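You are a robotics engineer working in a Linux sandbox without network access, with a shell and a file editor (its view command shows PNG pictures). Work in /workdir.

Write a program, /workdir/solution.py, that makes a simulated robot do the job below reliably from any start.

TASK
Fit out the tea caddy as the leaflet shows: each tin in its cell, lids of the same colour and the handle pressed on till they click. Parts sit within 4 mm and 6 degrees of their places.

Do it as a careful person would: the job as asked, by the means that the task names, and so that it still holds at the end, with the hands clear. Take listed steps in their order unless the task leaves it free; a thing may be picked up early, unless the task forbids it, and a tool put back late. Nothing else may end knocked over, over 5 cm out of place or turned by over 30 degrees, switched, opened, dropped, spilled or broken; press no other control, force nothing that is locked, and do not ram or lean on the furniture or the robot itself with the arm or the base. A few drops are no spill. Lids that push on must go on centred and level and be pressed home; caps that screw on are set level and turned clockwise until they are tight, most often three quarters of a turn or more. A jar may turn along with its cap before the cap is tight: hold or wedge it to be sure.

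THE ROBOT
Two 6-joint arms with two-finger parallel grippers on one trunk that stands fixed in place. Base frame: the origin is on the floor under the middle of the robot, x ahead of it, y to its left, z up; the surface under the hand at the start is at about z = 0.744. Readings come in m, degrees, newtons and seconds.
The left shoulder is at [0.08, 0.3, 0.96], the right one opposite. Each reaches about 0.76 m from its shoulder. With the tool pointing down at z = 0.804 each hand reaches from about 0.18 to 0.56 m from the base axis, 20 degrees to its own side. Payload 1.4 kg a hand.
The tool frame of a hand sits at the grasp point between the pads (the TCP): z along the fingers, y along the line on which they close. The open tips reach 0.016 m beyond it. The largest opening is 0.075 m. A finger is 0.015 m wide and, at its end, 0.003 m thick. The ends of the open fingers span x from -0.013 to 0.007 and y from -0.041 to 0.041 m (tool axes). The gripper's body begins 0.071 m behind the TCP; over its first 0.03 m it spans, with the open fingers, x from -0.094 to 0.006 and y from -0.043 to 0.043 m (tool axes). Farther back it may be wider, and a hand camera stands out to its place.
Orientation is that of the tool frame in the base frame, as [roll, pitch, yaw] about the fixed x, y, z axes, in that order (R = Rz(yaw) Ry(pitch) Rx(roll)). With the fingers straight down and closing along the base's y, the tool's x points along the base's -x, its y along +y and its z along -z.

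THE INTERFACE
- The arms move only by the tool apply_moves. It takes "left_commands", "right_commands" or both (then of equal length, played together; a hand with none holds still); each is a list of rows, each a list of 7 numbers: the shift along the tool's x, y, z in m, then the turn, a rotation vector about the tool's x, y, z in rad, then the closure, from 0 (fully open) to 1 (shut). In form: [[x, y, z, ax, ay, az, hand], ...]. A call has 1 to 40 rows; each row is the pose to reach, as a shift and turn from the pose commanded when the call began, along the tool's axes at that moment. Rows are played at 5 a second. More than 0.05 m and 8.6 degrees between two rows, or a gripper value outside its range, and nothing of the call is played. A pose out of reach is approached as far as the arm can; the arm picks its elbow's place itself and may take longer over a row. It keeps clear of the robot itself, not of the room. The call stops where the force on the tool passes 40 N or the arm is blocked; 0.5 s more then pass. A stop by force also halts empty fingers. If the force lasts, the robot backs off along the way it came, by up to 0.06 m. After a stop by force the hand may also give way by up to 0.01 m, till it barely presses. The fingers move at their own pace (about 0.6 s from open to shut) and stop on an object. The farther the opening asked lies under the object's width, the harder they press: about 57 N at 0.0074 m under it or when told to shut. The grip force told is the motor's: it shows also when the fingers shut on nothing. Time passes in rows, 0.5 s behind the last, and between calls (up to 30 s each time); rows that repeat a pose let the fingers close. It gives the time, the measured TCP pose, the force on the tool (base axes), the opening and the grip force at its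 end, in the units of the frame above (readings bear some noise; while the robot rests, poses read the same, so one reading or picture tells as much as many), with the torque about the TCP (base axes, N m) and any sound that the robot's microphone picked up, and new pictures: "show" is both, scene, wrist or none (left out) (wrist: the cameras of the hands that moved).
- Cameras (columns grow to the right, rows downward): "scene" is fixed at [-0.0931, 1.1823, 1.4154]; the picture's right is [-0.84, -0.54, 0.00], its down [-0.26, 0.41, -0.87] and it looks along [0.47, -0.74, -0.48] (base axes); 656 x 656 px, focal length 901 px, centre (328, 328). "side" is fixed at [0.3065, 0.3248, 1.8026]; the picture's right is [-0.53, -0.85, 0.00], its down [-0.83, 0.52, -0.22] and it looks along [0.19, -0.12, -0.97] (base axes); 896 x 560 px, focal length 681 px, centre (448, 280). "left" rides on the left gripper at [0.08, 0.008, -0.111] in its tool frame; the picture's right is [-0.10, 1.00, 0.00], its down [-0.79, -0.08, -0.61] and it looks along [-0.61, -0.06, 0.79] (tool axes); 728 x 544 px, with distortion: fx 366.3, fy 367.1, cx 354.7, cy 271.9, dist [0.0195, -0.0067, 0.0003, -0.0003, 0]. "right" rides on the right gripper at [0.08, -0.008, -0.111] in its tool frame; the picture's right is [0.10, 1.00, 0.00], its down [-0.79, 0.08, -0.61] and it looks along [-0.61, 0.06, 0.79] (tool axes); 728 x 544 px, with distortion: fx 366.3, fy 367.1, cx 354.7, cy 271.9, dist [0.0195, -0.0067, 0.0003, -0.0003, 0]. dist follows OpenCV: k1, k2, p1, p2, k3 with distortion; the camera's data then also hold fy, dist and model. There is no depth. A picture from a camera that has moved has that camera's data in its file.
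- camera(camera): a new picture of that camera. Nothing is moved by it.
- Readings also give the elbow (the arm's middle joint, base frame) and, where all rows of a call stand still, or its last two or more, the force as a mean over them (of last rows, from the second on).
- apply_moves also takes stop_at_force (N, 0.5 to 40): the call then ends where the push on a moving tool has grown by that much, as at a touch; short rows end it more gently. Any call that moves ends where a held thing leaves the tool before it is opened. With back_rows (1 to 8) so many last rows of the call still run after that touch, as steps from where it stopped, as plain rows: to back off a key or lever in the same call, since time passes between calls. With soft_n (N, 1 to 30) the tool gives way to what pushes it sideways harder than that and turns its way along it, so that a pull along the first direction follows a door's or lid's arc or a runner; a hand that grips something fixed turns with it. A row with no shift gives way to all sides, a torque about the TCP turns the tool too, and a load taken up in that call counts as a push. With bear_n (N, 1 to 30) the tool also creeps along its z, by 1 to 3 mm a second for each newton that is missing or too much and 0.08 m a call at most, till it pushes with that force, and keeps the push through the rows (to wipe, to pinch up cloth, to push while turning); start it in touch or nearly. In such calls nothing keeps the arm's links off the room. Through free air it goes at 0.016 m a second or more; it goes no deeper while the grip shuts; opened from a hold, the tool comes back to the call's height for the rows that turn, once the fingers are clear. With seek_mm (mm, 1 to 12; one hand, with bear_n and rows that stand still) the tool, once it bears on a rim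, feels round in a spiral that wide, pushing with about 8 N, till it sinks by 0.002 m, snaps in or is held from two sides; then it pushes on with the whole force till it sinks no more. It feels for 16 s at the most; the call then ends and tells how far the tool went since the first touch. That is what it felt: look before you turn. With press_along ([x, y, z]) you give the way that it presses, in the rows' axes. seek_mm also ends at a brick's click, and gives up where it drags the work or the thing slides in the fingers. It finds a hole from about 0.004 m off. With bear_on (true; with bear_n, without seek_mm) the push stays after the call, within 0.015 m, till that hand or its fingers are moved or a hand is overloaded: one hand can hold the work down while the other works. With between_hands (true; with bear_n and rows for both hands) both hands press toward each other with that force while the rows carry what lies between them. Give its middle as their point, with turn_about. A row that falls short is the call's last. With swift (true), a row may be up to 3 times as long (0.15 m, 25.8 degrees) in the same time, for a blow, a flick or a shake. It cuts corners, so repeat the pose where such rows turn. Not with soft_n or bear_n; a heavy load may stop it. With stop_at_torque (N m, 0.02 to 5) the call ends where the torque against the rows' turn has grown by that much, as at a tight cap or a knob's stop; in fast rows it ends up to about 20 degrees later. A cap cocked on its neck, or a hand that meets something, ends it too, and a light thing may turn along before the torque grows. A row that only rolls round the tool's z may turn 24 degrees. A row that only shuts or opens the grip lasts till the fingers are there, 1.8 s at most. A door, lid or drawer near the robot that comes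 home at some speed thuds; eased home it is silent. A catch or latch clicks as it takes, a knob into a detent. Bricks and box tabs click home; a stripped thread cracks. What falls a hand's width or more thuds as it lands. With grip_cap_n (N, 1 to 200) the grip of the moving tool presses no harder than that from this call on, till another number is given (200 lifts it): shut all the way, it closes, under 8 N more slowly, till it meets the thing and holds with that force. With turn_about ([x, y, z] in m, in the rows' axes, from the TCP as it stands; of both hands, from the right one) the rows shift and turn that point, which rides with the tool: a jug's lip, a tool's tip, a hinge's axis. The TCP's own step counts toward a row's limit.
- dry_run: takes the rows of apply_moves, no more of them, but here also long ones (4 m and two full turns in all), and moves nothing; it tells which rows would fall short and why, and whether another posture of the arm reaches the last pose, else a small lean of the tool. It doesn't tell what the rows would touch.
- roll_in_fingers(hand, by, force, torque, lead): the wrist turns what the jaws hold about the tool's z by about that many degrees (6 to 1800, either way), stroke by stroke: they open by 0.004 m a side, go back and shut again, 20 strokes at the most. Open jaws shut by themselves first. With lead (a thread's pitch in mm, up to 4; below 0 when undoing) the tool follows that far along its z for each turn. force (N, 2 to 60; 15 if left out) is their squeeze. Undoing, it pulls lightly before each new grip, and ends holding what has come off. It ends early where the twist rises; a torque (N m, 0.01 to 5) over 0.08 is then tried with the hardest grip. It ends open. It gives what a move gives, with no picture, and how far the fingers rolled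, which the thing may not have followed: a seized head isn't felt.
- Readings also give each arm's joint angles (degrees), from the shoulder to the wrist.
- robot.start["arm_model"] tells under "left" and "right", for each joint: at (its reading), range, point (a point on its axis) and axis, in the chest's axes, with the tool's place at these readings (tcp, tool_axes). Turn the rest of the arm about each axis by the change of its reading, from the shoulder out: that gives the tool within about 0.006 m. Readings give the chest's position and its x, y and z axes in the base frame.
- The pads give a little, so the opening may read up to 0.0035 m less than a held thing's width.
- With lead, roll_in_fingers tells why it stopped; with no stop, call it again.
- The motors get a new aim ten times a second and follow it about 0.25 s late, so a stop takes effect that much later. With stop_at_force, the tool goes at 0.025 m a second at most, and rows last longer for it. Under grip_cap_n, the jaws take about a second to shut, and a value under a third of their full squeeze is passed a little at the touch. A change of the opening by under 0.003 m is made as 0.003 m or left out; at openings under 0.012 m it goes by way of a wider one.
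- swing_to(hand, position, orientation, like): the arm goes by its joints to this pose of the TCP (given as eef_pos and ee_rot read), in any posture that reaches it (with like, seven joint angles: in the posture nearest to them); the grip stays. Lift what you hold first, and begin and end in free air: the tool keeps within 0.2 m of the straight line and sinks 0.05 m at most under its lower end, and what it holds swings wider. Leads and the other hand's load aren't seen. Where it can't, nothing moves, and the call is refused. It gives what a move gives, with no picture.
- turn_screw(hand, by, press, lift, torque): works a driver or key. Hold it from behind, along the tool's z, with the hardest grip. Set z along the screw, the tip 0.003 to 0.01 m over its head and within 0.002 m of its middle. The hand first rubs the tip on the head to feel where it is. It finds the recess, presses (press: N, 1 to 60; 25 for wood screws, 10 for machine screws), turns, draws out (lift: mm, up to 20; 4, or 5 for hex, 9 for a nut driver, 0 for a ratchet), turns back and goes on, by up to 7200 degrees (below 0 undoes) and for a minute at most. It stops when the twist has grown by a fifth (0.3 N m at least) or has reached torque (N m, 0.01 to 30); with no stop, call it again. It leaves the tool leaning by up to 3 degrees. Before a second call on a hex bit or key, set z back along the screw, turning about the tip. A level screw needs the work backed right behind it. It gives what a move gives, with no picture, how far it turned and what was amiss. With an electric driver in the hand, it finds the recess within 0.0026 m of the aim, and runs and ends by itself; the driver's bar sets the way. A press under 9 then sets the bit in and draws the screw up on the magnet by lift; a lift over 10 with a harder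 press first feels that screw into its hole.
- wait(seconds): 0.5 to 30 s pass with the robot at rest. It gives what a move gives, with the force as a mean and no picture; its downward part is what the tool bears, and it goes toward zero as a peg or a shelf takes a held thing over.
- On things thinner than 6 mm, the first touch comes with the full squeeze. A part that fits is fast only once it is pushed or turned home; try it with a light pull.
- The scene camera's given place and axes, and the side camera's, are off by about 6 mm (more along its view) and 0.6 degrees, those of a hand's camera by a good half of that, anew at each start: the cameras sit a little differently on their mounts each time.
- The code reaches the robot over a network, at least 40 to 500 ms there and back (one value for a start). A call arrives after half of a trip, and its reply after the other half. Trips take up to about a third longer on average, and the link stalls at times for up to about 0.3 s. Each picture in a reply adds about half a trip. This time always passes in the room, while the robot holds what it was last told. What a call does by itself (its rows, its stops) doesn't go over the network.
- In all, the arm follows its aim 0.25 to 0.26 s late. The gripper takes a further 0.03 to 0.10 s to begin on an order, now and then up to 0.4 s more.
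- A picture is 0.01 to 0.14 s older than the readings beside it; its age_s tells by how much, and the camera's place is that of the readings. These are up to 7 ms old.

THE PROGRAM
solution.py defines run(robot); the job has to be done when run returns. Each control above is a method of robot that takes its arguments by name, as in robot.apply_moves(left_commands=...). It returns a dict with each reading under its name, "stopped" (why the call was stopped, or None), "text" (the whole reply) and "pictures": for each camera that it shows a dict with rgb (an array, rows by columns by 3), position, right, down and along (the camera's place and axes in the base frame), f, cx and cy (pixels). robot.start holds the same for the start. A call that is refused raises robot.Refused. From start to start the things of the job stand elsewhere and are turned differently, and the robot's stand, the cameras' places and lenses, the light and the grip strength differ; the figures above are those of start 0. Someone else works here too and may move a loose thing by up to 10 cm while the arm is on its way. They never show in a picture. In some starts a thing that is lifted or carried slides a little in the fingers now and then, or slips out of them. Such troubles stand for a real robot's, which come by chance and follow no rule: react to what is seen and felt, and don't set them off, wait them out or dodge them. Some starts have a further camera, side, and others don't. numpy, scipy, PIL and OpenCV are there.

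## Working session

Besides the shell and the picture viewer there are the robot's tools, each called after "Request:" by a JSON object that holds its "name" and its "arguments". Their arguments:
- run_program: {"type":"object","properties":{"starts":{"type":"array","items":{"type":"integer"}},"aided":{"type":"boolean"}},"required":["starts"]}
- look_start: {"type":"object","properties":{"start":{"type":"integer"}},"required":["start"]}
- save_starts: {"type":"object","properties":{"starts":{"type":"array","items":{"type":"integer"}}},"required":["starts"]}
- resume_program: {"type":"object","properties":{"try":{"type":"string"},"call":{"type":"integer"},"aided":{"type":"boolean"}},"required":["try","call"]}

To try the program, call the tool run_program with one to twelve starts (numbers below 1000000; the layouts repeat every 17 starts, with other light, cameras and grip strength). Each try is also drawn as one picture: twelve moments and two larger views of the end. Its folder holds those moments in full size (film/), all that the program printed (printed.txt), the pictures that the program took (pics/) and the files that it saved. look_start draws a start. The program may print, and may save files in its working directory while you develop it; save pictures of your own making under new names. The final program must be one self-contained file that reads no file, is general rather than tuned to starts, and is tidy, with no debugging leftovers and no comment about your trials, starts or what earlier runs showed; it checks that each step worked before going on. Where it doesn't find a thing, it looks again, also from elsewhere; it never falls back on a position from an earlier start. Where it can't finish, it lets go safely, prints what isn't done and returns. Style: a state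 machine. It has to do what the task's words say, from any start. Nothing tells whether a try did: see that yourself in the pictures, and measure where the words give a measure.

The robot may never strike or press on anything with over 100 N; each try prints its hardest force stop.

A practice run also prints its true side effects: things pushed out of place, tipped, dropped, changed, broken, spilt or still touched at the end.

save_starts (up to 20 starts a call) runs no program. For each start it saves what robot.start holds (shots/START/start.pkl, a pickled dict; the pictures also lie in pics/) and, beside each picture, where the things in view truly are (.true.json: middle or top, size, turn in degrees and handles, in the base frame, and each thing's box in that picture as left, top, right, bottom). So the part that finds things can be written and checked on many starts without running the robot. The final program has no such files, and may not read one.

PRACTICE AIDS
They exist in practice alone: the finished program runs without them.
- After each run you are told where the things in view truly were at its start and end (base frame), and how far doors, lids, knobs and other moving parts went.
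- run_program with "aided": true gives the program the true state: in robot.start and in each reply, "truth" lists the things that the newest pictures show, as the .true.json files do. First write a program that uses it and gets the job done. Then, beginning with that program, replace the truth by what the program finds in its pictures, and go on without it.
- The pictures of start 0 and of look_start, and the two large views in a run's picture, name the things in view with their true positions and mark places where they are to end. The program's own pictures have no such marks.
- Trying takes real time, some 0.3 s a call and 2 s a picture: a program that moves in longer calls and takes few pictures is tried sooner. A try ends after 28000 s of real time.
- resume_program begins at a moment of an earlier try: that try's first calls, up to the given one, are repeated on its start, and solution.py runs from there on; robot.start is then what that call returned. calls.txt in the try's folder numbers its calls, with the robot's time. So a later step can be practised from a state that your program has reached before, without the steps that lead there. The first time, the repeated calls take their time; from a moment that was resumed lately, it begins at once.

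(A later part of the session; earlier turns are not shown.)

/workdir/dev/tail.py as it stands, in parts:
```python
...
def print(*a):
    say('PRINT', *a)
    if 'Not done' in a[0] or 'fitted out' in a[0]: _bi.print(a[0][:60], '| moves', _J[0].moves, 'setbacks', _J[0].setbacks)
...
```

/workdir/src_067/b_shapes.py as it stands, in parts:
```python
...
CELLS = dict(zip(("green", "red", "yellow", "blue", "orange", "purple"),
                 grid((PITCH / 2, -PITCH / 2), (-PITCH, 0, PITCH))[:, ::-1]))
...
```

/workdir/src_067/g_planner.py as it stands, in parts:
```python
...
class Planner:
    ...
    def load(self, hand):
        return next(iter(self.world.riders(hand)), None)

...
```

Request:
{"name": "run_program", "arguments": {"starts": [1048,1049,1050,1051,1052,1053,1054,1055,1056,1057,1058,1059]}}

```text
start 1048: the program ran to its end; ended at 1261 s after 528 calls; force stops 0; side effects: none; picture: runs/067_start1048/film.png
truly, at the start (base frame, m): tea caddy middle [0.54, 0.212, 0.766], turned -101.0 degrees; long divider middle [0.559, -0.073, 0.768], turned -93.0 degrees; short divider middle [0.479, -0.069, 0.768], turned -93.0 degrees; short divider middle [0.519, -0.071, 0.768], turned -93.0 degrees; green tea tin middle [0.605, 0.385, 0.779], turned -143.0 degrees; red tea tin middle [0.494, 0.48, 0.779], turned 117.0 degrees; yellow tea tin middle [0.424, 0.272, 0.779], turned 103.0 degrees; blue tea tin middle [0.381, 0.163, 0.779], turned -118.0 degrees; orange tea tin middle [0.734, 0.48, 0.779], turned 65.0 degrees; purple tea tin middle [0.588, 0.498, 0.779], turned -59.0 degrees; green tin lid middle [0.41, 0.034, 0.751], turned 137.0 degrees; red tin lid middle [0.404, 0.383, 0.751], turned -28.0 degrees; yellow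 tin lid middle [0.669, 0.248, 0.751], turned -106.0 degrees; blue tin lid middle [0.365, -0.06, 0.751], turned -132.0 degrees; orange tin lid middle [0.33, -0.244, 0.751], turned -172.0 degrees; purple tin lid middle [0.306, 0.07, 0.751], turned -170.0 degrees
truly, at the end (base frame, m): tea caddy middle [0.496, 0.175, 0.766], turned -113.0 degrees; long divider middle [0.496, 0.175, 0.769], turned 67.0 degrees; short divider middle [0.484, 0.147, 0.769], turned -23.0 degrees; short divider middle [0.508, 0.202, 0.769], turned -23.0 degrees; green tea tin middle [0.543, 0.216, 0.785], turned -160.0 degrees; red tea tin middle [0.523, 0.166, 0.785], turned 75.0 degrees; yellow tea tin middle [0.498, 0.11, 0.785], turned -177.0 degrees; blue tea tin middle [0.49, 0.241, 0.785], turned -122.0 degrees; orange tea tin middle [0.467, 0.187, 0.785], turned 62.0 degrees; purple tea tin middle [0.444, 0.132, 0.785], turned -62.0 degrees; green tin lid middle [0.543, 0.216, 0.819], turned 153.0 degrees; red tin lid middle [0.523, 0.166, 0.819], turned -121.0 degrees; yellow tin lid middle [0.498, 0.11, 0.819], turned -129.0 degrees; blue tin lid middle [0.49, 0.241, 0.819], turned 135.0 degrees; orange tin lid middle [0.467, 0.187, 0.819], turned -175.0 degrees; purple tin lid middle [0.444, 0.132, 0.819], turned -173.0 degrees
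The caddy is fitted out.

start 1049: the program ran to its end; ended at 1317 s after 505 calls; force stops 0; side effects: none; picture: runs/067_start1049/film.png
truly, at the start (base frame, m): tea caddy middle [0.437, 0.13, 0.759], turned -81.0 degrees; long divider middle [0.564, -0.134, 0.761], turned -65.0 degrees; short divider middle [0.491, -0.168, 0.761], turned -65.0 degrees; short divider middle [0.528, -0.151, 0.761], turned -65.0 degrees; green tea tin middle [0.336, 0.377, 0.772], turned -107.0 degrees; red tea tin middle [0.423, 0.342, 0.772], turned 16.0 degrees; yellow tea tin middle [0.352, 0.296, 0.772], turned 161.0 degrees; blue tea tin middle [0.593, 0.175, 0.772], turned -87.0 degrees; orange tea tin middle [0.253, 0.318, 0.772], turned 62.0 degrees; purple tea tin middle [0.527, 0.31, 0.772], turned 166.0 degrees; green tin lid middle [0.319, 0.039, 0.744], turned 116.0 degrees; red tin lid middle [0.229, 0.217, 0.744], turned -133.0 degrees; yellow tin lid middle [0.287, 0.131, 0.744], turned -61.0 degrees; blue tin lid middle [0.344, -0.23, 0.744], turned -12.0 degrees; orange tin lid middle [0.386, -0.083, 0.744], turned -163.0 degrees; purple tin lid middle [0.287, -0.105, 0.744], turned 180.0 degrees
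truly, at the end (base frame, m): tea caddy middle [0.412, 0.07, 0.759], turned -81.0 degrees; long divider middle [0.412, 0.069, 0.762], turned 99.0 degrees; short divider middle [0.416, 0.041, 0.762], turned 9.0 degrees; short divider middle [0.408, 0.099, 0.762], turned 9.0 degrees; green tea tin middle [0.43, 0.134, 0.778], turned -58.0 degrees; red tea tin middle [0.439, 0.076, 0.778], turned 66.0 degrees; yellow tea tin middle [0.448, 0.017, 0.778], turned -150.0 degrees; blue tea tin middle [0.373, 0.123, 0.778], turned -30.0 degrees; orange tea tin middle [0.381, 0.067, 0.778], turned -148.0 degrees; purple tea tin middle [0.39, 0.007, 0.778], turned 125.0 degrees; green tin lid middle [0.43, 0.134, 0.812], turned -26.0 degrees; red tin lid middle [0.439, 0.076, 0.812], turned -125.0 degrees; yellow tin lid middle [0.448, 0.017, 0.812], turned -62.0 degrees; blue tin lid middle [0.373, 0.123, 0.812], turned 76.0 degrees; orange tin lid middle [0.381, 0.067, 0.812], turned -143.0 degrees; purple tin lid middle [0.39, 0.007, 0.812], turned 8.0 degrees
The caddy is fitted out.

start 1050: the program ran to its end; ended at 1489 s after 612 calls; force stops 0; side effects: none; picture: runs/067_start1050/film.png
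truly, at the start (base frame, m): tea caddy middle [0.518, 0.064, 0.771], turned -81.0 degrees; long divider middle [0.665, -0.228, 0.773], turned -80.0 degrees; short divider middle [0.586, -0.241, 0.773], turned -80.0 degrees; short divider middle [0.626, -0.235, 0.773], turned -80.0 degrees; green tea tin middle [0.342, 0.371, 0.785], turned 126.0 degrees; red tea tin middle [0.623, 0.452, 0.785], turned 149.0 degrees; yellow tea tin middle [0.555, 0.253, 0.785], turned -113.0 degrees; blue tea tin middle [0.423, 0.265, 0.785], turned -40.0 degrees; orange tea tin middle [0.541, 0.417, 0.785], turned 160.0 degrees; purple tea tin middle [0.673, 0.189, 0.785], turned 11.0 degrees; green tin lid middle [0.369, -0.033, 0.756], turned -88.0 degrees; red tin lid middle [0.379, 0.078, 0.756], turned 144.0 degrees; yellow tin lid middle [0.497, -0.255, 0.756], turned -70.0 degrees; blue tin lid middle [0.396, -0.111, 0.756], turned -172.0 degrees; orange tin lid middle [0.798, -0.206, 0.756], turned 178.0 degrees; purple tin lid middle [0.336, 0.227, 0.756], turned -127.0 degrees
truly, at the end (base frame, m): tea caddy middle [0.474, 0.022, 0.771], turned -93.0 degrees; long divider middle [0.474, 0.022, 0.774], turned 87.0 degrees; short divider middle [0.476, 0.052, 0.774], turned -3.0 degrees; short divider middle [0.473, -0.007, 0.774], turned -3.0 degrees; green tea tin middle [0.504, 0.081, 0.791], turned -166.0 degrees; red tea tin middle [0.502, 0.022, 0.791], turned 67.0 degrees; yellow tea tin middle [0.499, -0.037, 0.791], turned -155.0 degrees; blue tea tin middle [0.446, 0.084, 0.791], turned -84.0 degrees; orange tea tin middle [0.443, 0.022, 0.791], turned -84.0 degrees; purple tea tin middle [0.44, -0.034, 0.791], turned 61.0 degrees; green tin lid middle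 [0.504, 0.081, 0.825], turned 129.0 degrees; red tin lid middle [0.502, 0.022, 0.825], turned 111.0 degrees; yellow tin lid middle [0.499, -0.037, 0.825], turned -171.0 degrees; blue tin lid middle [0.446, 0.084, 0.825], turned -135.0 degrees; orange tin lid middle [0.443, 0.022, 0.825], turned -147.0 degrees; purple tin lid middle [0.44, -0.034, 0.825], turned 151.0 degrees
LIFT: stopped in row 9 (left hand): the held thing left the tool; the commanded pose is now the measured one
LIFT: stopped in row 8 (left hand): the held thing left the tool; the commanded pose is now the measured one
The caddy is fitted out.

start 1051: the program ran to its end; ended at 1685 s after 701 calls; force stops 0; side effects: none; picture: runs/067_start1051/film.png
truly, at the start (base frame, m): tea caddy middle [0.725, 0.168, 0.754], turned -111.0 degrees; long divider middle [0.564, -0.251, 0.756], turned -123.0 degrees; short divider middle [0.497, -0.208, 0.756], turned -123.0 degrees; short divider middle [0.531, -0.23, 0.756], turned -123.0 degrees; green tea tin middle [0.443, 0.258, 0.768], turned 3.0 degrees; red tea tin middle [0.587, 0.374, 0.768], turned 49.0 degrees; yellow tea tin middle [0.473, 0.334, 0.768], turned -110.0 degrees; blue tea tin middle [0.598, 0.205, 0.768], turned 143.0 degrees; orange tea tin middle [0.736, 0.361, 0.768], turned 58.0 degrees; purple tea tin middle [0.527, 0.083, 0.768], turned 169.0 degrees; green tin lid middle [0.378, -0.247, 0.739], turned -159.0 degrees; red tin lid middle [0.434, 0.091, 0.739], turned 77.0 degrees; yellow tin lid middle [0.382, -0.03, 0.739], turned 7.0 degrees; blue tin lid middle [0.544, -0.047, 0.739], turned -38.0 degrees; orange tin lid middle [0.718, -0.256, 0.739], turned -121.0 degrees; purple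 tin lid middle [0.399, -0.157, 0.739], turned -134.0 degrees
truly, at the end (base frame, m): tea caddy middle [0.508, 0.026, 0.754], turned -98.0 degrees; long divider middle [0.508, 0.026, 0.757], turned -98.0 degrees; short divider middle [0.504, -0.004, 0.757], turned 172.0 degrees; short divider middle [0.512, 0.055, 0.757], turned 172.0 degrees; green tea tin middle [0.544, 0.082, 0.774], turned 14.0 degrees; red tea tin middle [0.535, 0.024, 0.774], turned -17.0 degrees; yellow tea tin middle [0.529, -0.038, 0.774], turned -177.0 degrees; blue tea tin middle [0.486, 0.09, 0.774], turned -134.0 degrees; orange tea tin middle [0.477, 0.028, 0.774], turned 79.0 degrees; purple tea tin middle [0.468, -0.03, 0.774], turned 71.0 degrees; green tin lid middle [0.544, 0.082, 0.808], turned -141.0 degrees; red tin lid middle [0.535, 0.024, 0.808], turned 28.0 degrees; yellow tin lid middle [0.529, -0.038, 0.808], turned 39.0 degrees; blue tin lid middle [0.486, 0.09, 0.808], turned 94.0 degrees; orange tin lid middle [0.477, 0.028, 0.808], turned -79.0 degrees; purple tin lid middle [0.468, -0.03, 0.808], turned -112.0 degrees
The caddy is fitted out.

start 1052: the program ran to its end; ended at 1031 s after 466 calls; force stops 0; side effects: none; picture: runs/067_start1052/film.png
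truly, at the start (base frame, m): tea caddy middle [0.497, 0.373, 0.762], turned -166.0 degrees; long divider middle [0.56, 0.047, 0.764], turned -82.0 degrees; short divider middle [0.481, 0.035, 0.764], turned -82.0 degrees; short divider middle [0.521, 0.041, 0.764], turned -82.0 degrees; green tea tin middle [0.549, 0.588, 0.775], turned 95.0 degrees; red tea tin middle [0.4, 0.49, 0.775], turned -101.0 degrees; yellow tea tin middle [0.387, 0.573, 0.775], turned 119.0 degrees; blue tea tin middle [0.332, 0.36, 0.775], turned 70.0 degrees; orange tea tin middle [0.224, 0.401, 0.775], turned 72.0 degrees; purple tea tin middle [0.283, 0.537, 0.775], turned 71.0 degrees; green tin lid middle [0.429, 0.22, 0.747], turned -84.0 degrees; red tin lid middle [0.207, 0.497, 0.747], turned -156.0 degrees; yellow tin lid middle [0.408, -0.087, 0.747], turned 102.0 degrees; blue tin lid middle [0.655, 0.142, 0.747], turned 21.0 degrees; orange tin lid middle [0.326, -0.012, 0.747], turned 89.0 degrees; purple tin lid middle [0.351, 0.112, 0.747], turned 144.0 degrees
truly, at the end (base frame, m): tea caddy middle [0.493, 0.372, 0.762], turned -166.0 degrees; long divider middle [0.493, 0.372, 0.765], turned 14.0 degrees; short divider middle [0.464, 0.365, 0.765], turned -76.0 degrees; short divider middle [0.521, 0.379, 0.765], turned 104.0 degrees; green tea tin middle [0.555, 0.358, 0.781], turned 68.0 degrees; red tea tin middle [0.498, 0.344, 0.781], turned 172.0 degrees; yellow tea tin middle [0.442, 0.331, 0.781], turned -168.0 degrees; blue tea tin middle [0.541, 0.415, 0.781], turned 112.0 degrees; orange tea tin middle [0.485, 0.401, 0.781], turned 145.0 degrees; purple tea tin middle [0.427, 0.386, 0.781], turned 14.0 degrees; green tin lid middle [0.555, 0.358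, 0.815], turned 0.0 degrees; red tin lid middle [0.498, 0.344, 0.815], turned 87.0 degrees; yellow tin lid middle [0.442, 0.331, 0.815], turned 26.0 degrees; blue tin lid middle [0.541, 0.415, 0.815], turned 114.0 degrees; orange tin lid middle [0.485, 0.401, 0.815], turned -98.0 degrees; purple tin lid middle [0.427, 0.386, 0.815], turned -93.0 degrees
The caddy is fitted out.

start 1053: the program ran to its end; ended at 1435 s after 549 calls; force stops 0; side effects: none; picture: runs/067_start1053/film.png
truly, at the start (base frame, m): tea caddy middle [0.529, 0.007, 0.769], turned 89.0 degrees; long divider middle [0.507, -0.235, 0.771], turned -100.0 degrees; short divider middle [0.429, -0.221, 0.771], turned -100.0 degrees; short divider middle [0.468, -0.228, 0.771], turned -100.0 degrees; green tea tin middle [0.632, 0.293, 0.782], turned -26.0 degrees; red tea tin middle [0.442, 0.346, 0.782], turned 94.0 degrees; yellow tea tin middle [0.459, 0.265, 0.782], turned -13.0 degrees; blue tea tin middle [0.758, 0.318, 0.782], turned -97.0 degrees; orange tea tin middle [0.659, 0.008, 0.782], turned -160.0 degrees; purple tea tin middle [0.718, 0.12, 0.782], turned -73.0 degrees; green tin lid middle [0.367, -0.124, 0.754], turned 75.0 degrees; red tin lid middle [0.466, 0.177, 0.754], turned 157.0 degrees; yellow tin lid middle [0.665, -0.11, 0.754], turned 134.0 degrees; blue tin lid middle [0.317, -0.224, 0.754], turned 169.0 degrees; orange tin lid middle [0.389, -0.385, 0.754], turned -58.0 degrees; purple tin lid middle [0.409, 0.094, 0.754], turned 13.0 degrees
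truly, at the end (base frame, m): tea caddy middle [0.401, 0.024, 0.769], turned 89.0 degrees; long divider middle [0.401, 0.024, 0.772], turned -91.0 degrees; short divider middle [0.402, 0.053, 0.772], turned 179.0 degrees; short divider middle [0.401, -0.005, 0.772], turned 179.0 degrees; green tea tin middle [0.369, -0.033, 0.788], turned -87.0 degrees; red tea tin middle [0.37, 0.026, 0.788], turned -116.0 degrees; yellow tea tin middle [0.371, 0.081, 0.788], turned 125.0 degrees; blue tea tin middle [0.427, -0.034, 0.788], turned -100.0 degrees; orange tea tin middle [0.428, 0.025, 0.788], turned -25.0 degrees; purple tea tin middle [0.43, 0.084, 0.788], turned -165.0 degrees; green tin lid middle [0.369, -0.033, 0.822], turned -96.0 degrees; red tin lid middle [0.37, 0.026, 0.822], turned -45.0 degrees; yellow tin lid middle [0.371, 0.081, 0.822], turned -170.0 degrees; blue tin lid middle [0.427, -0.034, 0.822], turned 109.0 degrees; orange tin lid middle [0.428, 0.025, 0.822], turned 171.0 degrees; purple tin lid middle [0.43, 0.084, 0.822], turned 143.0 degrees
The caddy is fitted out.

start 1054: the program ran to its end; ended at 1265 s after 549 calls; force stops 0; side effects: none; picture: runs/067_start1054/film.png
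truly, at the start (base frame, m): tea caddy middle [0.527, 0.186, 0.764], turned -84.0 degrees; long divider middle [0.655, -0.04, 0.766], turned -87.0 degrees; short divider middle [0.575, -0.044, 0.766], turned -87.0 degrees; short divider middle [0.615, -0.042, 0.766], turned -87.0 degrees; green tea tin middle [0.339, 0.387, 0.778], turned -168.0 degrees; red tea tin middle [0.451, 0.381, 0.778], turned 99.0 degrees; yellow tea tin middle [0.641, 0.268, 0.778], turned -166.0 degrees; blue tea tin middle [0.653, 0.123, 0.778], turned 71.0 degrees; orange tea tin middle [0.385, 0.247, 0.778], turned 168.0 degrees; purple tea tin middle [0.548, 0.367, 0.778], turned 20.0 degrees; green tin lid middle [0.42, -0.048, 0.749], turned 166.0 degrees; red tin lid middle [0.346, 0.524, 0.749], turned -77.0 degrees; yellow tin lid middle [0.392, 0.08, 0.749], turned 52.0 degrees; blue tin lid middle [0.473, -0.18, 0.749], turned 81.0 degrees; orange tin lid middle [0.362, -0.2, 0.749], turned 71.0 degrees; purple tin lid middle [0.378, 0.165, 0.749], turned 25.0 degrees
truly, at the end (base frame, m): tea caddy middle [0.52, 0.188, 0.764], turned -84.0 degrees; long divider middle [0.519, 0.188, 0.767], turned -84.0 degrees; short divider middle [0.516, 0.217, 0.767], turned 6.0 degrees; short divider middle [0.522, 0.159, 0.767], turned 6.0 degrees; green tea tin middle [0.541, 0.25, 0.784], turned -92.0 degrees; red tea tin middle [0.546, 0.192, 0.784], turned -105.0 degrees; yellow tea tin middle [0.552, 0.134, 0.784], turned 170.0 degrees; blue tea tin middle [0.482, 0.245, 0.784], turned 35.0 degrees; orange tea tin middle [0.488, 0.187, 0.784], turned -133.0 degrees; purple tea tin middle [0.494, 0.128, 0.784], turned -16.0 degrees; green tin lid middle [0.541, 0.25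, 0.817], turned 1.0 degrees; red tin lid middle [0.546, 0.192, 0.817], turned -130.0 degrees; yellow tin lid middle [0.552, 0.134, 0.817], turned 47.0 degrees; blue tin lid middle [0.482, 0.245, 0.817], turned -112.0 degrees; orange tin lid middle [0.488, 0.187, 0.817], turned 97.0 degrees; purple tin lid middle [0.494, 0.128, 0.817], turned -19.0 degrees
The caddy is fitted out.

start 1055: the program ran to its end; ended at 2048 s after 806 calls; force stops 0; side effects: none; picture: runs/067_start1055/film.png
truly, at the start (base frame, m): tea caddy middle [0.624, -0.119, 0.767], turned -126.0 degrees; long divider middle [0.496, -0.373, 0.769], turned -108.0 degrees; short divider middle [0.42, -0.348, 0.769], turned -108.0 degrees; short divider middle [0.458, -0.36, 0.769], turned -108.0 degrees; green tea tin middle [0.976, 0.004, 0.781], turned 106.0 degrees; red tea tin middle [0.651, 0.247, 0.781], turned 86.0 degrees; yellow tea tin middle [0.761, 0.006, 0.781], turned 14.0 degrees; blue tea tin middle [0.466, -0.037, 0.781], turned -119.0 degrees; orange tea tin middle [0.851, 0.113, 0.781], turned -164.0 degrees; purple tea tin middle [0.703, -0.215, 0.781], turned -7.0 degrees; green tin lid middle [0.462, -0.133, 0.752], turned 126.0 degrees; red tin lid middle [0.554, 0.006, 0.752], turned -21.0 degrees; yellow tin lid middle [0.363, -0.16, 0.752], turned -28.0 degrees; blue tin lid middle [0.286, -0.345, 0.752], turned -175.0 degrees; orange tin lid middle [0.302, -0.248, 0.752], turned -74.0 degrees; purple tin lid middle [0.647, 0.113, 0.752], turned 112.0 degrees
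truly, at the end (base frame, m): tea caddy middle [0.442, -0.019, 0.767], turned -118.0 degrees; long divider middle [0.442, -0.019, 0.77], turned -118.0 degrees; short divider middle [0.456, 0.006, 0.77], turned -28.0 degrees; short divider middle [0.429, -0.045, 0.77], turned 152.0 degrees; green tea tin middle [0.494, 0.018, 0.787], turned 100.0 degrees; red tea tin middle [0.467, -0.031, 0.787], turned 46.0 degrees; yellow tea tin middle [0.439, -0.086, 0.787], turned 67.0 degrees; blue tea tin middle [0.441, 0.045, 0.787], turned -76.0 degrees; orange tea tin middle [0.414, -0.006, 0.787], turned 141.0 degrees; purple tea tin middle [0.388, -0.055, 0.787], turned -24.0 degrees; green tin lid middle [0.494, 0.018, 0.821], turned -72.0 degrees; red tin lid middle [0.467, -0.031, 0.821], turned -51.0 degrees; yellow tin lid middle [0.439, -0.086, 0.821], turned -67.0 degrees; blue tin lid middle [0.441, 0.045, 0.821], turned 136.0 degrees; orange tin lid middle [0.414, -0.006, 0.821], turned 95.0 degrees; purple tin lid middle [0.388, -0.055, 0.821], turned 64.0 degrees
The caddy is fitted out.

start 1056: the program ran to its end; ended at 1424 s after 624 calls; force stops 0; side effects: none; picture: runs/067_start1056/film.png
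truly, at the start (base frame, m): tea caddy middle [0.624, -0.019, 0.767], turned 22.0 degrees; long divider middle [0.778, -0.236, 0.769], turned -68.0 degrees; short divider middle [0.704, -0.266, 0.769], turned -68.0 degrees; short divider middle [0.741, -0.251, 0.769], turned -68.0 degrees; green tea tin middle [0.528, 0.336, 0.781], turned -81.0 degrees; red tea tin middle [0.664, 0.276, 0.781], turned 118.0 degrees; yellow tea tin middle [0.469, 0.184, 0.781], turned 83.0 degrees; blue tea tin middle [0.434, 0.282, 0.781], turned 109.0 degrees; orange tea tin middle [0.512, 0.1, 0.781], turned 161.0 degrees; purple tea tin middle [0.607, 0.398, 0.781], turned -33.0 degrees; green tin lid middle [0.472, -0.114, 0.752], turned 1.0 degrees; red tin lid middle [0.378, 0.198, 0.752], turned 15.0 degrees; yellow tin lid middle [0.599, -0.167, 0.752], turned -79.0 degrees; blue tin lid middle [0.532, -0.414, 0.752], turned -179.0 degrees; orange tin lid middle [0.608, -0.297, 0.752], turned -4.0 degrees; purple tin lid middle [0.631, 0.155, 0.752], turned 20.0 degrees
truly, at the end (base frame, m): tea caddy middle [0.458, 0.037, 0.767], turned -2.0 degrees; long divider middle [0.457, 0.037, 0.77], turned -2.0 degrees; short divider middle [0.428, 0.038, 0.77], turned 88.0 degrees; short divider middle [0.487, 0.036, 0.77], turned 88.0 degrees; green tea tin middle [0.398, 0.069, 0.787], turned 16.0 degrees; red tea tin middle [0.456, 0.069, 0.787], turned 115.0 degrees; yellow tea tin middle [0.515, 0.065, 0.787], turned 61.0 degrees; blue tea tin middle [0.396, 0.01, 0.787], turned 56.0 degrees; orange tea tin middle [0.454, 0.008, 0.787], turned -65.0 degrees; purple tea tin middle [0.513, 0.008, 0.787], turned -104.0 degrees; green tin lid middle [0.398, 0.069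, 0.82], turned -143.0 degrees; red tin lid middle [0.456, 0.069, 0.82], turned -99.0 degrees; yellow tin lid middle [0.515, 0.065, 0.82], turned -52.0 degrees; blue tin lid middle [0.396, 0.01, 0.82], turned -152.0 degrees; orange tin lid middle [0.454, 0.008, 0.82], turned 64.0 degrees; purple tin lid middle [0.513, 0.008, 0.82], turned -12.0 degrees
The caddy is fitted out.

start 1057: the program ran to its end; ended at 1132 s after 505 calls; force stops 0; side effects: none; picture: runs/067_start1057/film.png
truly, at the start (base frame, m): tea caddy middle [0.598, 0.064, 0.761], turned 6.0 degrees; long divider middle [0.567, -0.155, 0.763], turned -67.0 degrees; short divider middle [0.493, -0.186, 0.763], turned -67.0 degrees; short divider middle [0.53, -0.171, 0.763], turned -67.0 degrees; green tea tin middle [0.48, 0.32, 0.775], turned -39.0 degrees; red tea tin middle [0.647, 0.189, 0.775], turned -82.0 degrees; yellow tea tin middle [0.391, 0.313, 0.775], turned 159.0 degrees; blue tea tin middle [0.499, 0.197, 0.775], turned 4.0 degrees; orange tea tin middle [0.658, 0.423, 0.775], turned 90.0 degrees; purple tea tin middle [0.562, 0.354, 0.775], turned 120.0 degrees; green tin lid middle [0.377, -0.117, 0.746], turned 79.0 degrees; red tin lid middle [0.443, 0.417, 0.746], turned -6.0 degrees; yellow tin lid middle [0.39, -0.217, 0.746], turned -23.0 degrees; blue tin lid middle [0.51, -0.362, 0.746], turned -70.0 degrees; orange tin lid middle [0.406, -0.313, 0.746], turned 77.0 degrees; purple tin lid middle [0.408, 0.088, 0.746], turned -73.0 degrees
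truly, at the end (base frame, m): tea caddy middle [0.413, 0.003, 0.761], turned 19.0 degrees; long divider middle [0.413, 0.004, 0.764], turned 19.0 degrees; short divider middle [0.44, 0.013, 0.764], turned 109.0 degrees; short divider middle [0.385, -0.006, 0.764], turned 109.0 degrees; green tea tin middle [0.346, 0.011, 0.781], turned 105.0 degrees; red tea tin middle [0.401, 0.032, 0.781], turned -53.0 degrees; yellow tea tin middle [0.457, 0.05, 0.781], turned 27.0 degrees; blue tea tin middle [0.364, -0.043, 0.781], turned 174.0 degrees; orange tea tin middle [0.419, -0.023, 0.781], turned 38.0 degrees; purple tea tin middle [0.476, -0.004, 0.781], turned 68.0 degrees; green tin lid middle [0.346, 0.011, 0.814], turned -104.0 degrees; red tin lid middle [0.401, 0.032, 0.814], turned -127.0 degrees; yellow tin lid middle [0.457, 0.05, 0.814], turned 35.0 degrees; blue tin lid middle [0.364, -0.043, 0.814], turned -151.0 degrees; orange tin lid middle [0.419, -0.023, 0.814], turned 145.0 degrees; purple tin lid middle [0.476, -0.004, 0.814], turned -125.0 degrees
The caddy is fitted out.

start 1058: the program ran to its end; ended at 1444 s after 551 calls; force stops 0; side effects: none; picture: runs/067_start1058/film.png
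truly, at the start (base frame, m): tea caddy middle [0.498, 0.125, 0.757], turned -80.0 degrees; long divider middle [0.689, -0.09, 0.759], turned -84.0 degrees; short divider middle [0.609, -0.099, 0.759], turned -84.0 degrees; short divider middle [0.649, -0.095, 0.759], turned -84.0 degrees; green tea tin middle [0.45, 0.468, 0.771], turned 117.0 degrees; red tea tin middle [0.429, 0.272, 0.771], turned -7.0 degrees; yellow tea tin middle [0.358, 0.481, 0.771], turned 75.0 degrees; blue tea tin middle [0.559, 0.297, 0.771], turned 87.0 degrees; orange tea tin middle [0.338, 0.374, 0.771], turned -106.0 degrees; purple tea tin middle [0.546, 0.421, 0.771], turned -141.0 degrees; green tin lid middle [0.623, 0.223, 0.742], turned -56.0 degrees; red tin lid middle [0.237, 0.469, 0.742], turned -171.0 degrees; yellow tin lid middle [0.425, -0.077, 0.742], turned -23.0 degrees; blue tin lid middle [0.337, -0.114, 0.742], turned -34.0 degrees; orange tin lid middle [0.486, -0.213, 0.742], turned -107.0 degrees; purple tin lid middle [0.244, 0.383, 0.742], turned 91.0 degrees
truly, at the end (base frame, m): tea caddy middle [0.493, 0.126, 0.757], turned -80.0 degrees; long divider middle [0.492, 0.126, 0.76], turned -80.0 degrees; short divider middle [0.488, 0.156, 0.76], turned 10.0 degrees; short divider middle [0.498, 0.098, 0.76], turned 10.0 degrees; green tea tin middle [0.509, 0.191, 0.777], turned 88.0 degrees; red tea tin middle [0.519, 0.133, 0.777], turned -6.0 degrees; yellow tea tin middle [0.529, 0.075, 0.777], turned 15.0 degrees; blue tea tin middle [0.451, 0.18, 0.777], turned 147.0 degrees; orange tea tin middle [0.462, 0.122, 0.777], turned -6.0 degrees; purple tea tin middle [0.472, 0.065, 0.777], turned -31.0 degrees; green tin lid middle [0.509, 0.191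, 0.811], turned -87.0 degrees; red tin lid middle [0.519, 0.133, 0.811], turned -60.0 degrees; yellow tin lid middle [0.529, 0.075, 0.811], turned 177.0 degrees; blue tin lid middle [0.451, 0.18, 0.811], turned 156.0 degrees; orange tin lid middle [0.462, 0.122, 0.811], turned -31.0 degrees; purple tin lid middle [0.472, 0.065, 0.811], turned -99.0 degrees
The caddy is fitted out.

start 1059: the program ran to its end; ended at 1582 s after 607 calls; force stops 0; side effects: none; picture: runs/067_start1059/film.png
truly, at the start (base frame, m): tea caddy middle [0.465, 0.143, 0.757], turned -78.0 degrees; long divider middle [0.607, -0.085, 0.759], turned -88.0 degrees; short divider middle [0.527, -0.088, 0.759], turned -88.0 degrees; short divider middle [0.567, -0.087, 0.759], turned -88.0 degrees; green tea tin middle [0.281, 0.463, 0.771], turned -79.0 degrees; red tea tin middle [0.626, 0.22, 0.771], turned -108.0 degrees; yellow tea tin middle [0.508, 0.325, 0.771], turned 66.0 degrees; blue tea tin middle [0.635, 0.434, 0.771], turned -120.0 degrees; orange tea tin middle [0.353, 0.302, 0.771], turned 52.0 degrees; purple tea tin middle [0.518, 0.49, 0.771], turned -115.0 degrees; green tin lid middle [0.423, -0.032, 0.742], turned -137.0 degrees; red tin lid middle [0.219, 0.238, 0.742], turned -95.0 degrees; yellow tin lid middle [0.439, -0.172, 0.742], turned 114.0 degrees; blue tin lid middle [0.317, -0.013, 0.742], turned -158.0 degrees; orange tin lid middle [0.459, -0.28, 0.742], turned -19.0 degrees; purple tin lid middle [0.315, 0.174, 0.742], turned -156.0 degrees
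truly, at the end (base frame, m): tea caddy middle [0.418, 0.143, 0.757], turned -89.0 degrees; long divider middle [0.418, 0.143, 0.76], turned -89.0 degrees; short divider middle [0.417, 0.172, 0.76], turned 1.0 degrees; short divider middle [0.419, 0.114, 0.76], turned 1.0 degrees; green tea tin middle [0.447, 0.204, 0.777], turned 152.0 degrees; red tea tin middle [0.446, 0.145, 0.777], turned -156.0 degrees; yellow tea tin middle [0.447, 0.083, 0.777], turned 33.0 degrees; blue tea tin middle [0.386, 0.201, 0.777], turned -87.0 degrees; orange tea tin middle [0.387, 0.143, 0.777], turned 163.0 degrees; purple tea tin middle [0.388, 0.084, 0.777], turned 136.0 degrees; green tin lid middle [0.447, 0.204, 0.81], turned -125.0 degrees; red tin lid middle [0.446, 0.145, 0.81], turned 14.0 degrees; yellow tin lid middle [0.447, 0.083, 0.81], turned -35.0 degrees; blue tin lid middle [0.386, 0.201, 0.81], turned 13.0 degrees; orange tin lid middle [0.387, 0.143, 0.81], turned -37.0 degrees; purple tin lid middle [0.388, 0.084, 0.81], turned -155.0 degrees
LIFT: stopped in row 9 (left hand): the held thing left the tool; the commanded pose is now the measured one
The caddy is fitted out.
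```

```bash
cd /workdir; export OMP_NUM_THREADS=1; python dev/ends.py 067 1048:496,175 1049:412,70 1050:474,22 1051:508,26 1052:493,372 1053:401,24 && cp v/a.png v/b.png; python dev/ends.py 067 1054:520,188 1055:442,-19 1056:458,37 1057:413,3 1058:493,126 1059:418,143; grep -n -E "^(PITCH|CELLS)|PITCH.* = " src/b_shapes.py; cat dev/ends.py; cmp solution.py dev/solution_067.py && cmp solution.py runs/067_start1059/solution.py && echo same; python - <<'E'
import numpy as np, solution as S
R={1048:((496,175,-113),[(543,216),(523,166),(498,110),(490,241),(467,187),(444,132)]),
1049:((412,70,-81),[(430,134),(439,76),(448,17),(373,123),(381,67),(390,7)]),
1050:((474,22,-93),[(504,81),(502,22),(499,-37),(446,84),(443,22),(440,-34)]),
1051:((508,26,-98),[(544,82),(535,24),(529,-38),(486,90),(477,28),(468,-30)]),
1052:((493,372,-166),[(555,358),(498,344),(442,331),(541,415),(485,401),(427,386)]),
1053:((401,24,89),[(369,-33),(370,26),(371,81),(427,-34),(428,25),(430,84)]),
1054:((520,188,-84),[(541,250),(546,192),(552,134),(482,245),(488,187),(494,128)]),
1055:((442,-19,-118),[(494,18),(467,-31),(439,-86),(441,45),(414,-6),(388,-55)]),
1056:((458,37,-2),[(398,69),(456,69),(515,65),(396,10),(454,8),(513,8)]),
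1057:((413,3,19),[(346,11),(401,32),(457,50),(364,-43),(419,-23),(476,-4)]),
1058:((493,126,-80),[(509,191),(519,133),(529,75),(451,180),(462,122),(472,65)]),
1059:((418,143,-89),[(447,204),(446,145),(447,83),(386,201),(387,143),(388,84)])}
C=np.array(list(S.CELLS.values()))
for k,((x,y,a),T) in R.items():
    a=np.radians(a);M=np.array([[np.cos(a),-np.sin(a)],[np.sin(a),np.cos(a)]]);d=np.array(T)-(x,y)-C@M.T
    print(k,np.linalg.norm(d,axis=1).round(1),'mean offset',d.mean(0).round(1))
E
```

```text
89:RIM, FLOOR, PITCH = 44.0, 6.0, 59.2
186:CELLS = dict(zip(("green", "red", "yellow", "blue", "orange", "purple"),
"""python dev/ends.py RUN start:x,y ... -> v/a.png: crops of the last pictures round the caddy"""
import sys, glob, json, os, numpy as np
from PIL import Image, ImageDraw
run = int(sys.argv[1]); tiles = []
for arg in sys.argv[2:]:
    s, xy = arg.split(':'); p = np.array([*map(float, xy.split(',')), 0.80])
    d = 'runs/%03d_start%s/pics/' % (run, s)
    fs = sorted(glob.glob(d + '*.png'), key=lambda f: -int(os.path.basename(f).split('_')[0]))[:6]
    cand = []
    for f in fs:
        j = json.load(open(f[:-3] + 'json')); im = Image.open(f)
        v = p - j['position']; z = v @ j['along']; F = j.get('f', j.get('fx'))
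        if z < 0.03: continue
        u, w = j['cx'] + F * (v @ j['right']) / z, j['cy'] + F * (v @ j['down']) / z
        r = F * 0.125 / z
        if 0 < u < im.width and 0 < w < im.height:
            t = im.crop((int(u - r), int(w - r), int(u + r), int(w + r))).resize((300, 300), Image.LANCZOS)
            ImageDraw.Draw(t).text((3, 3), s + ' ' + os.path.basename(f), fill='yellow')
            cand.append(('scene' in f or 'side' in f, t))
    fixed = [t for k, t in cand if k][:2]; wrist = [t for k, t in cand if not k][::-1]
    tiles.append((fixed + wrist)[:3])
sheet = Image.new('RGB', (1800, 300 * ((len(tiles) + 1) // 2)))
for i, ts in enumerate(tiles):
    for k, t in enumerate(ts): sheet.paste(t, (900 * (i % 2) + 300 * k, 300 * (i // 2)))
sheet.save('v/a.png')
same
1048 [3.9 2.6 2.4 1.9 1.8 1.6] mean offset [-1.8  0.3]
1049 [2.2 2.6 2.6 1.  2.4 2. ] mean offset [-1.8  0.7]
1050 [3.  2.2 2.2 2.  2.1 2.1] mean offset [-1.7  1. ]
1051 [2.2 3.1 1.3 1.6 2.7 2.9] mean offset [-1.5  0. ]
1052 [2.6 2.3 2.2 2.3 0.9 1.5] mean offset [-1.7  0.5]
1053 [2.2 2.  3.1 3.1 3.  2.1] mean offset [-1.8  0.8]
1054 [2.2 3.6 4.  2.7 3.3 3.4] mean offset [-2.8  1.3]
1055 [2.4 2.2 1.6 3.4 2.1 2.4] mean offset [-1.5 -0.2]
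1056 [1.9 3.9 3.2 1.9 3.  4.1] mean offset [-2.7  1.2]
1057 [1.6 2.6 2.4 2.9 4.1 3.1] mean offset [-2.5  0.8]
1058 [3.3 3.7 4.1 2.7 2.2 3.2] mean offset [-2.7  1.7]
1059 [1.4 2.2 2.1 1.5 1.5 1.6] mean offset [-1.2  0.3]
```

View /workdir/v/b.png

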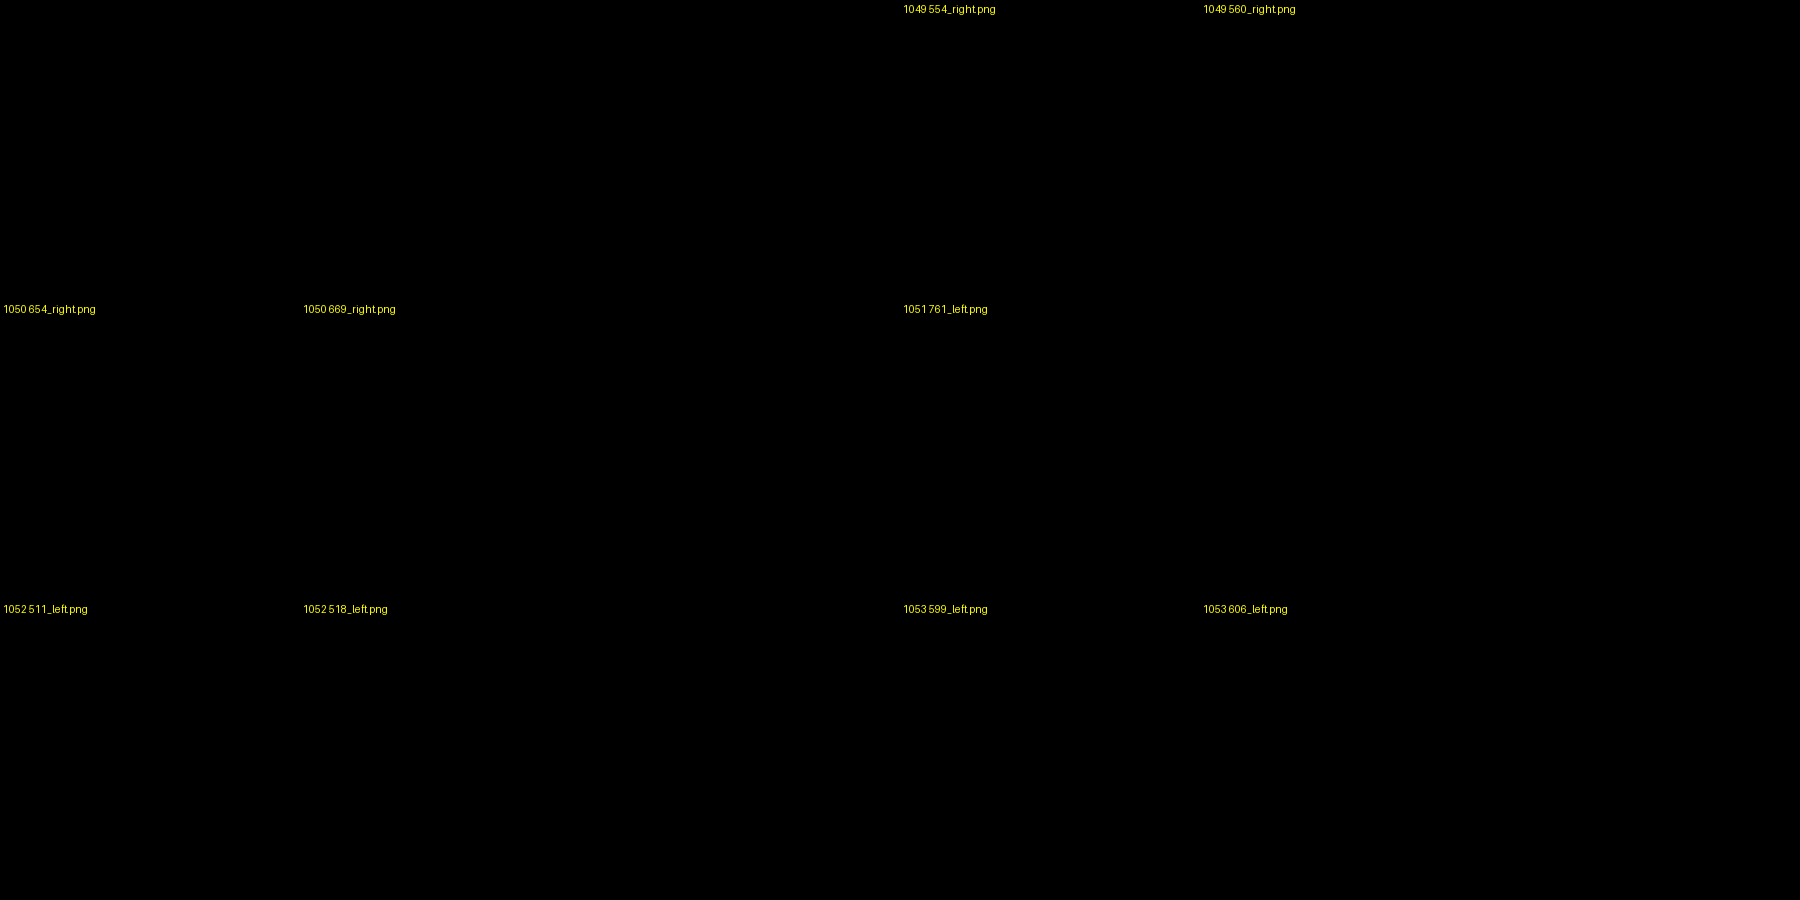

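View /workdir/v/a.png

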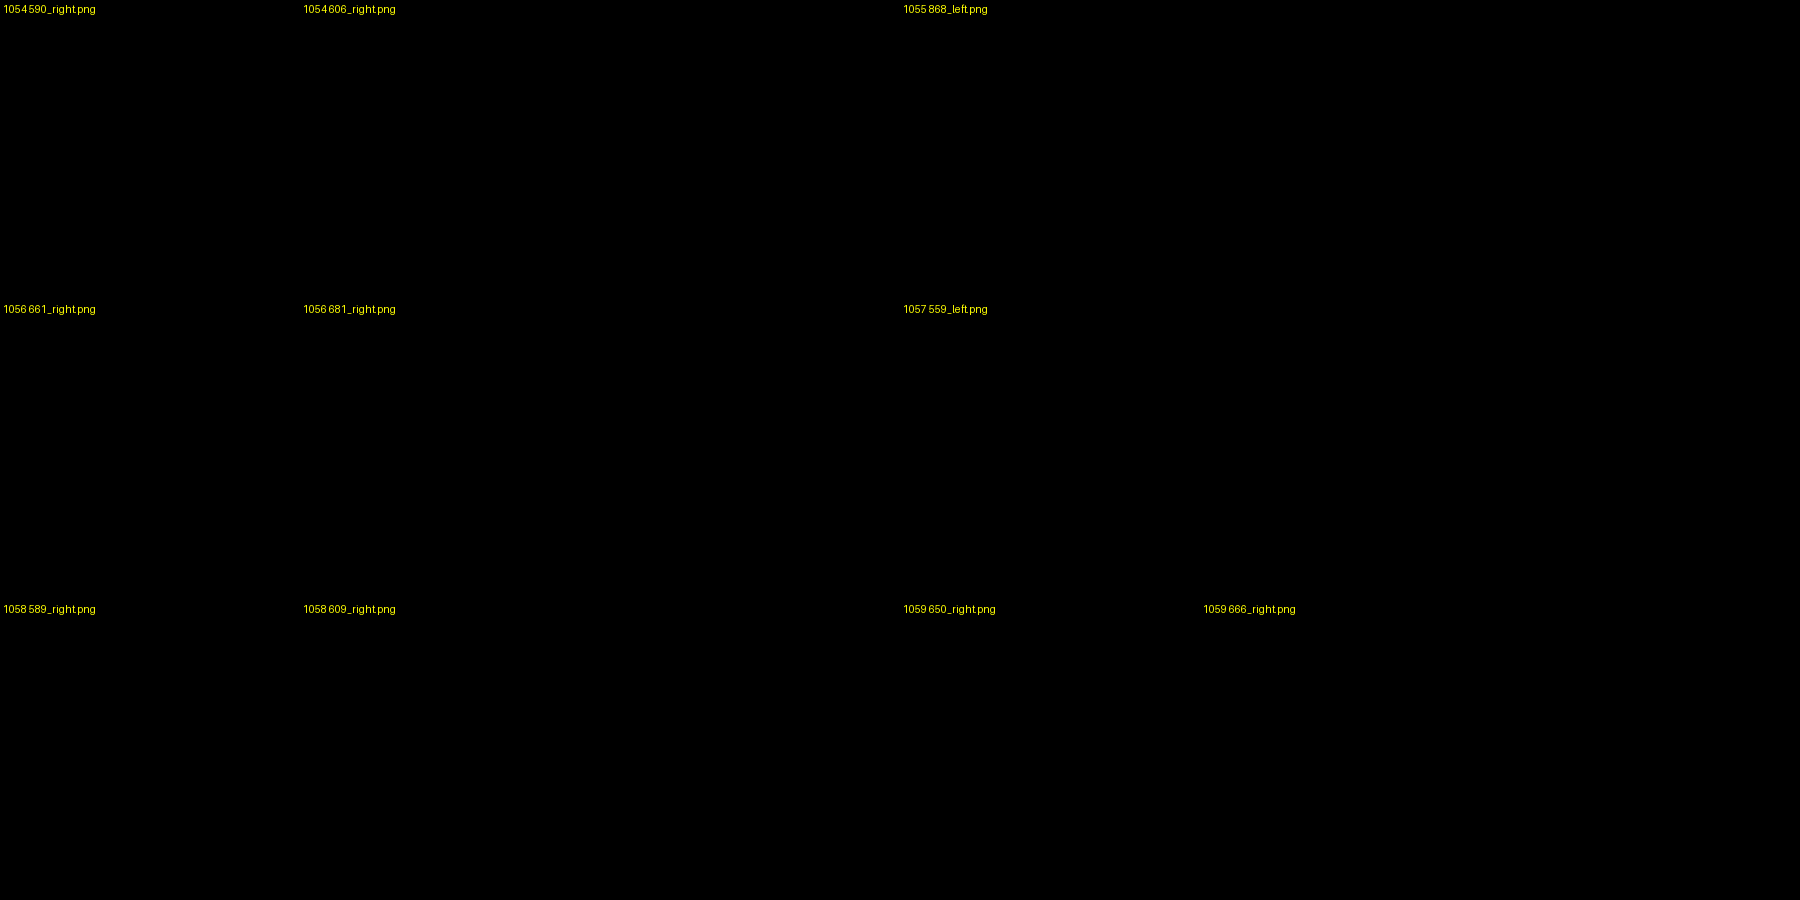

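```bash
cd /workdir; export OMP_NUM_THREADS=1; python dev/ends.py 067 1048:.496,.175 1049:.412,.07 1050:.474,.022 1051:.508,.026 1052:.493,.372 1053:.401,.024 && cp v/a.png v/b.png; python dev/ends.py 067 1054:.52,.188 1055:.442,-.019 1056:.458,.037 1057:.413,.003 1058:.493,.126 1059:.418,.143; f=$(ls runs/064_start185/pics/*.true.json 2>/dev/null | tail -1); echo $f; python - <<'E'
import json,glob,pickle
f=sorted(glob.glob('/workdir/shots/5/pics/*.true.json'))[0]
d=json.load(open(f));d=d if isinstance(d,list) else next(v for v in d.values() if isinstance(v,list))
seen=set()
for f in sorted(glob.glob('/workdir/shots/5/pics/*.true.json')):
    d=json.load(open(f));d=d if isinstance(d,list) else next(v for v in d.values() if isinstance(v,list))
    for t in d:
        if t['name'] in('tea caddy','long divider','short divider','red tea tin','red tin lid') and t['name'] not in seen: seen.add(t['name']);print(str(t)[:420])
L=pickle.load(open('/workdir/runs/064_start185/log.pkl','rb'));print(L[-1].keys(),L[-1]['r'].keys())
E
sed -n 86,146p src/b_shapes.py; sed -n 186,188p src/b_shapes.py
```

```text
{'name': 'tea caddy', 'centre': [0.608, -0.029, 0.764], 'size': [0.21, 0.129, 0.044], 'yaw': -78.0, 'tilt': 0, 'foot_top_z': [0.742, 0.786], 'box': [263, 296, 373, 411]}
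{'name': 'long divider', 'centre': [0.751, -0.257, 0.766], 'size': [0.178, 0.005, 0.038], 'yaw': -88.0, 'tilt': 0, 'foot_top_z': [0.747, 0.785], 'box': [104, 440, 120, 451]}
{'name': 'short divider', 'centre': [0.671, -0.26, 0.766], 'size': [0.119, 0.005, 0.038], 'yaw': -88.0, 'tilt': 0, 'foot_top_z': [0.747, 0.785]}
{'name': 'red tea tin', 'centre': [0.77, 0.048, 0.777], 'size': [0.05, 0.05, 0.071], 'yaw': -108.0, 'tilt': 0, 'foot_top_z': [0.742, 0.813], 'box': [338, 401, 366, 449]}
{'name': 'red tin lid', 'centre': [0.363, 0.066, 0.749], 'size': [0.052, 0.052, 0.014], 'yaw': -95.0, 'tilt': 0, 'foot_top_z': [0.742, 0.756], 'box': [288, 139, 345, 197]}
dict_keys(['n', 'f', 'kw', 'r', 'by', 'world', 'cmd', 'poses', 'parents', 'bias', 'fric']) dict_keys(['stopped', 'text', 'time_s', 'left_eef_pos', 'left_ee_rot', 'left_contact_force', 'left_torque', 'left_width', 'left_grasp_force', 'left_joint angles', 'left_elbow', 'right_eef_pos', 'right_ee_rot', 'right_contact_force', 'right_torque', 'right_width', 'right_grasp_force', 'right_joint angles', 'right_elbow', "left joints allow a turn about the tool's z of", "right joints allow a turn about the tool's z of", 'chest position', 'chest axes', 'truth', 'pictures'])
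    return np.array([(radius * np.cos(a), radius * np.sin(a), z) for radius, z in rings for a in angles])


RIM, FLOOR, PITCH = 44.0, 6.0, 59.2
RACK_TOP, RACK_FLOOR = 17.8, 5.0
DIVIDER_HEIGHT, TIN_HEIGHT, LID_HEIGHT, GRIP_HEIGHT = 38.0, 71.1, 14.0, 101.2


def caddy_shape():
    length, width, inner_length, inner_width, groove, depth = 105.0, 64.5, 86.4, 56.9, 3.15, 3.5
    solids = [box(length, width, (0, FLOOR))]
    lines = wires(box(length, width, (0, RIM))) + wires(box(inner_length, inner_width, (FLOOR, FLOOR)))
    for side in SIDES:
        solids += [box(length, (side * inner_width, side * width), (0, RIM)),
                   box((side * inner_length, side * length), width, (0, RIM))]
        lines += wires(box((side * 96.0, side * 101.4), 8.8, (RIM, RIM)))
        along = [-inner_length, *(x * PITCH / 2 + dx * groove for x, dx in product(SIDES, SIDES)), inner_length]
        across = [-inner_width, -groove, groove, inner_width]
        for stops, inward in (([(x, side * inner_width, RIM) for x in along], (0, side * depth, 0)),
                              ([(side * inner_length, y, RIM) for y in across], (side * depth, 0, 0))):
            stops = np.array(stops)
            lines += [*stops.reshape(-1, 2, 3), *(stops[1:-1] + inward).reshape(-1, 2, 3)]
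            lines += [(stop, (*stop[:2], FLOOR)) for stop in stops[1:-1]]
    return Shape(solids, lines, paint={"wood": grid(range(-96, 97, 32), range(-60, 61, 30), [RIM])})


def rack_shape():
    plate = box(108.1, (-95.9, 56.2), (0, RACK_TOP))
    paint = {"wood": grid(range(-54, 55, 18), (-80, -40, 0), [RACK_FLOOR + DIVIDER_HEIGHT]),
             "dark": np.vstack([grid((-100, -80, 80, 100), range(-88, -20, 20), [RACK_TOP]),
                                grid(range(-60, 61, 30), [-90], [RACK_TOP])])}
    return Shape([plate], wires(plate) + wires(box(102, (31.3, 49.2), (RACK_TOP, RACK_TOP))), paint=paint)


def divider_shape(length, notches, web):
    """A board with notches at the given places; the web is the span of height that they leave."""
    stops = [-length, *(x + side * 3.1 for x, side in product(notches, SIDES)), length]
    spans = [web if k % 2 else (0, DIVIDER_HEIGHT) for k in range(len(stops) - 1)]
    lower, upper = ([(x, span[k]) for *ends, span in zip(stops, stops[1:], spans) for x in ends] for k in (0, 1))
    outline = [corner for corner in lower + upper[::-1] if (lower + upper).count(corner) == 1]
    lines = [((x0, y, z0), (x1, y, z1))
             for (x0, z0), (x1, z1) in zip(outline, outline[1:] + outline[:1]) for y in (-2.5, 2.5)]
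    return Shape([box(ends, 2.5, span) for *ends, span in zip(stops, stops[1:], spans)],
                 lines + [((x, -2.5, z), (x, 2.5, z)) for x, z in outline],
                 paint={"wood": grid(np.linspace(4 - length, length - 4, 6), (-2.5, 2.5), (4, 19, 34))})


def handle_shape():
    legs = [box((side * 96.7, side * 100.7), 8, (0, GRIP_HEIGHT + 2)) for side in SIDES]
    bar, grip = (box(x, y, (GRIP_HEIGHT - z, GRIP_HEIGHT + z)) for x, y, z in ((100.7, 8, 2), (49.3, 8.9, 6.4)))
    return Shape([*legs, bar, grip], [line for solid in (*legs, bar, grip) for line in wires(solid)],
                 paint={"brown": np.vstack([grid(range(-44, 45, 11), (-8.9, 8.9), [GRIP_HEIGHT]),
                                            grid(range(-44, 45, 11), [0], [GRIP_HEIGHT + 6.4])])})


def tin_shape(colour):
    body = drum((25.2, 0), (25.2, 60.5), (23.6, 61.6))
    neck = drum((23.6, 61.6), (23.6, 68), (22, TIN_HEIGHT))
    return Shape([body, neck], rings=[(25.2, 1), (25.2, 40.3), (25.2, 58.6), (23.6, 61.6), (21.75, TIN_HEIGHT)],
                 flanks=[(25.2, 1, 58)], paint={colour: drum((25.2, 6), (25.2, 20), (25.2, 34))})

CELLS = dict(zip(("green", "red", "yellow", "blue", "orange", "purple"),
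                 grid((PITCH / 2, -PITCH / 2), (-PITCH, 0, PITCH))[:, ::-1]))
DIVIDERS = ("long divider", "first short divider", "second short divider")
```

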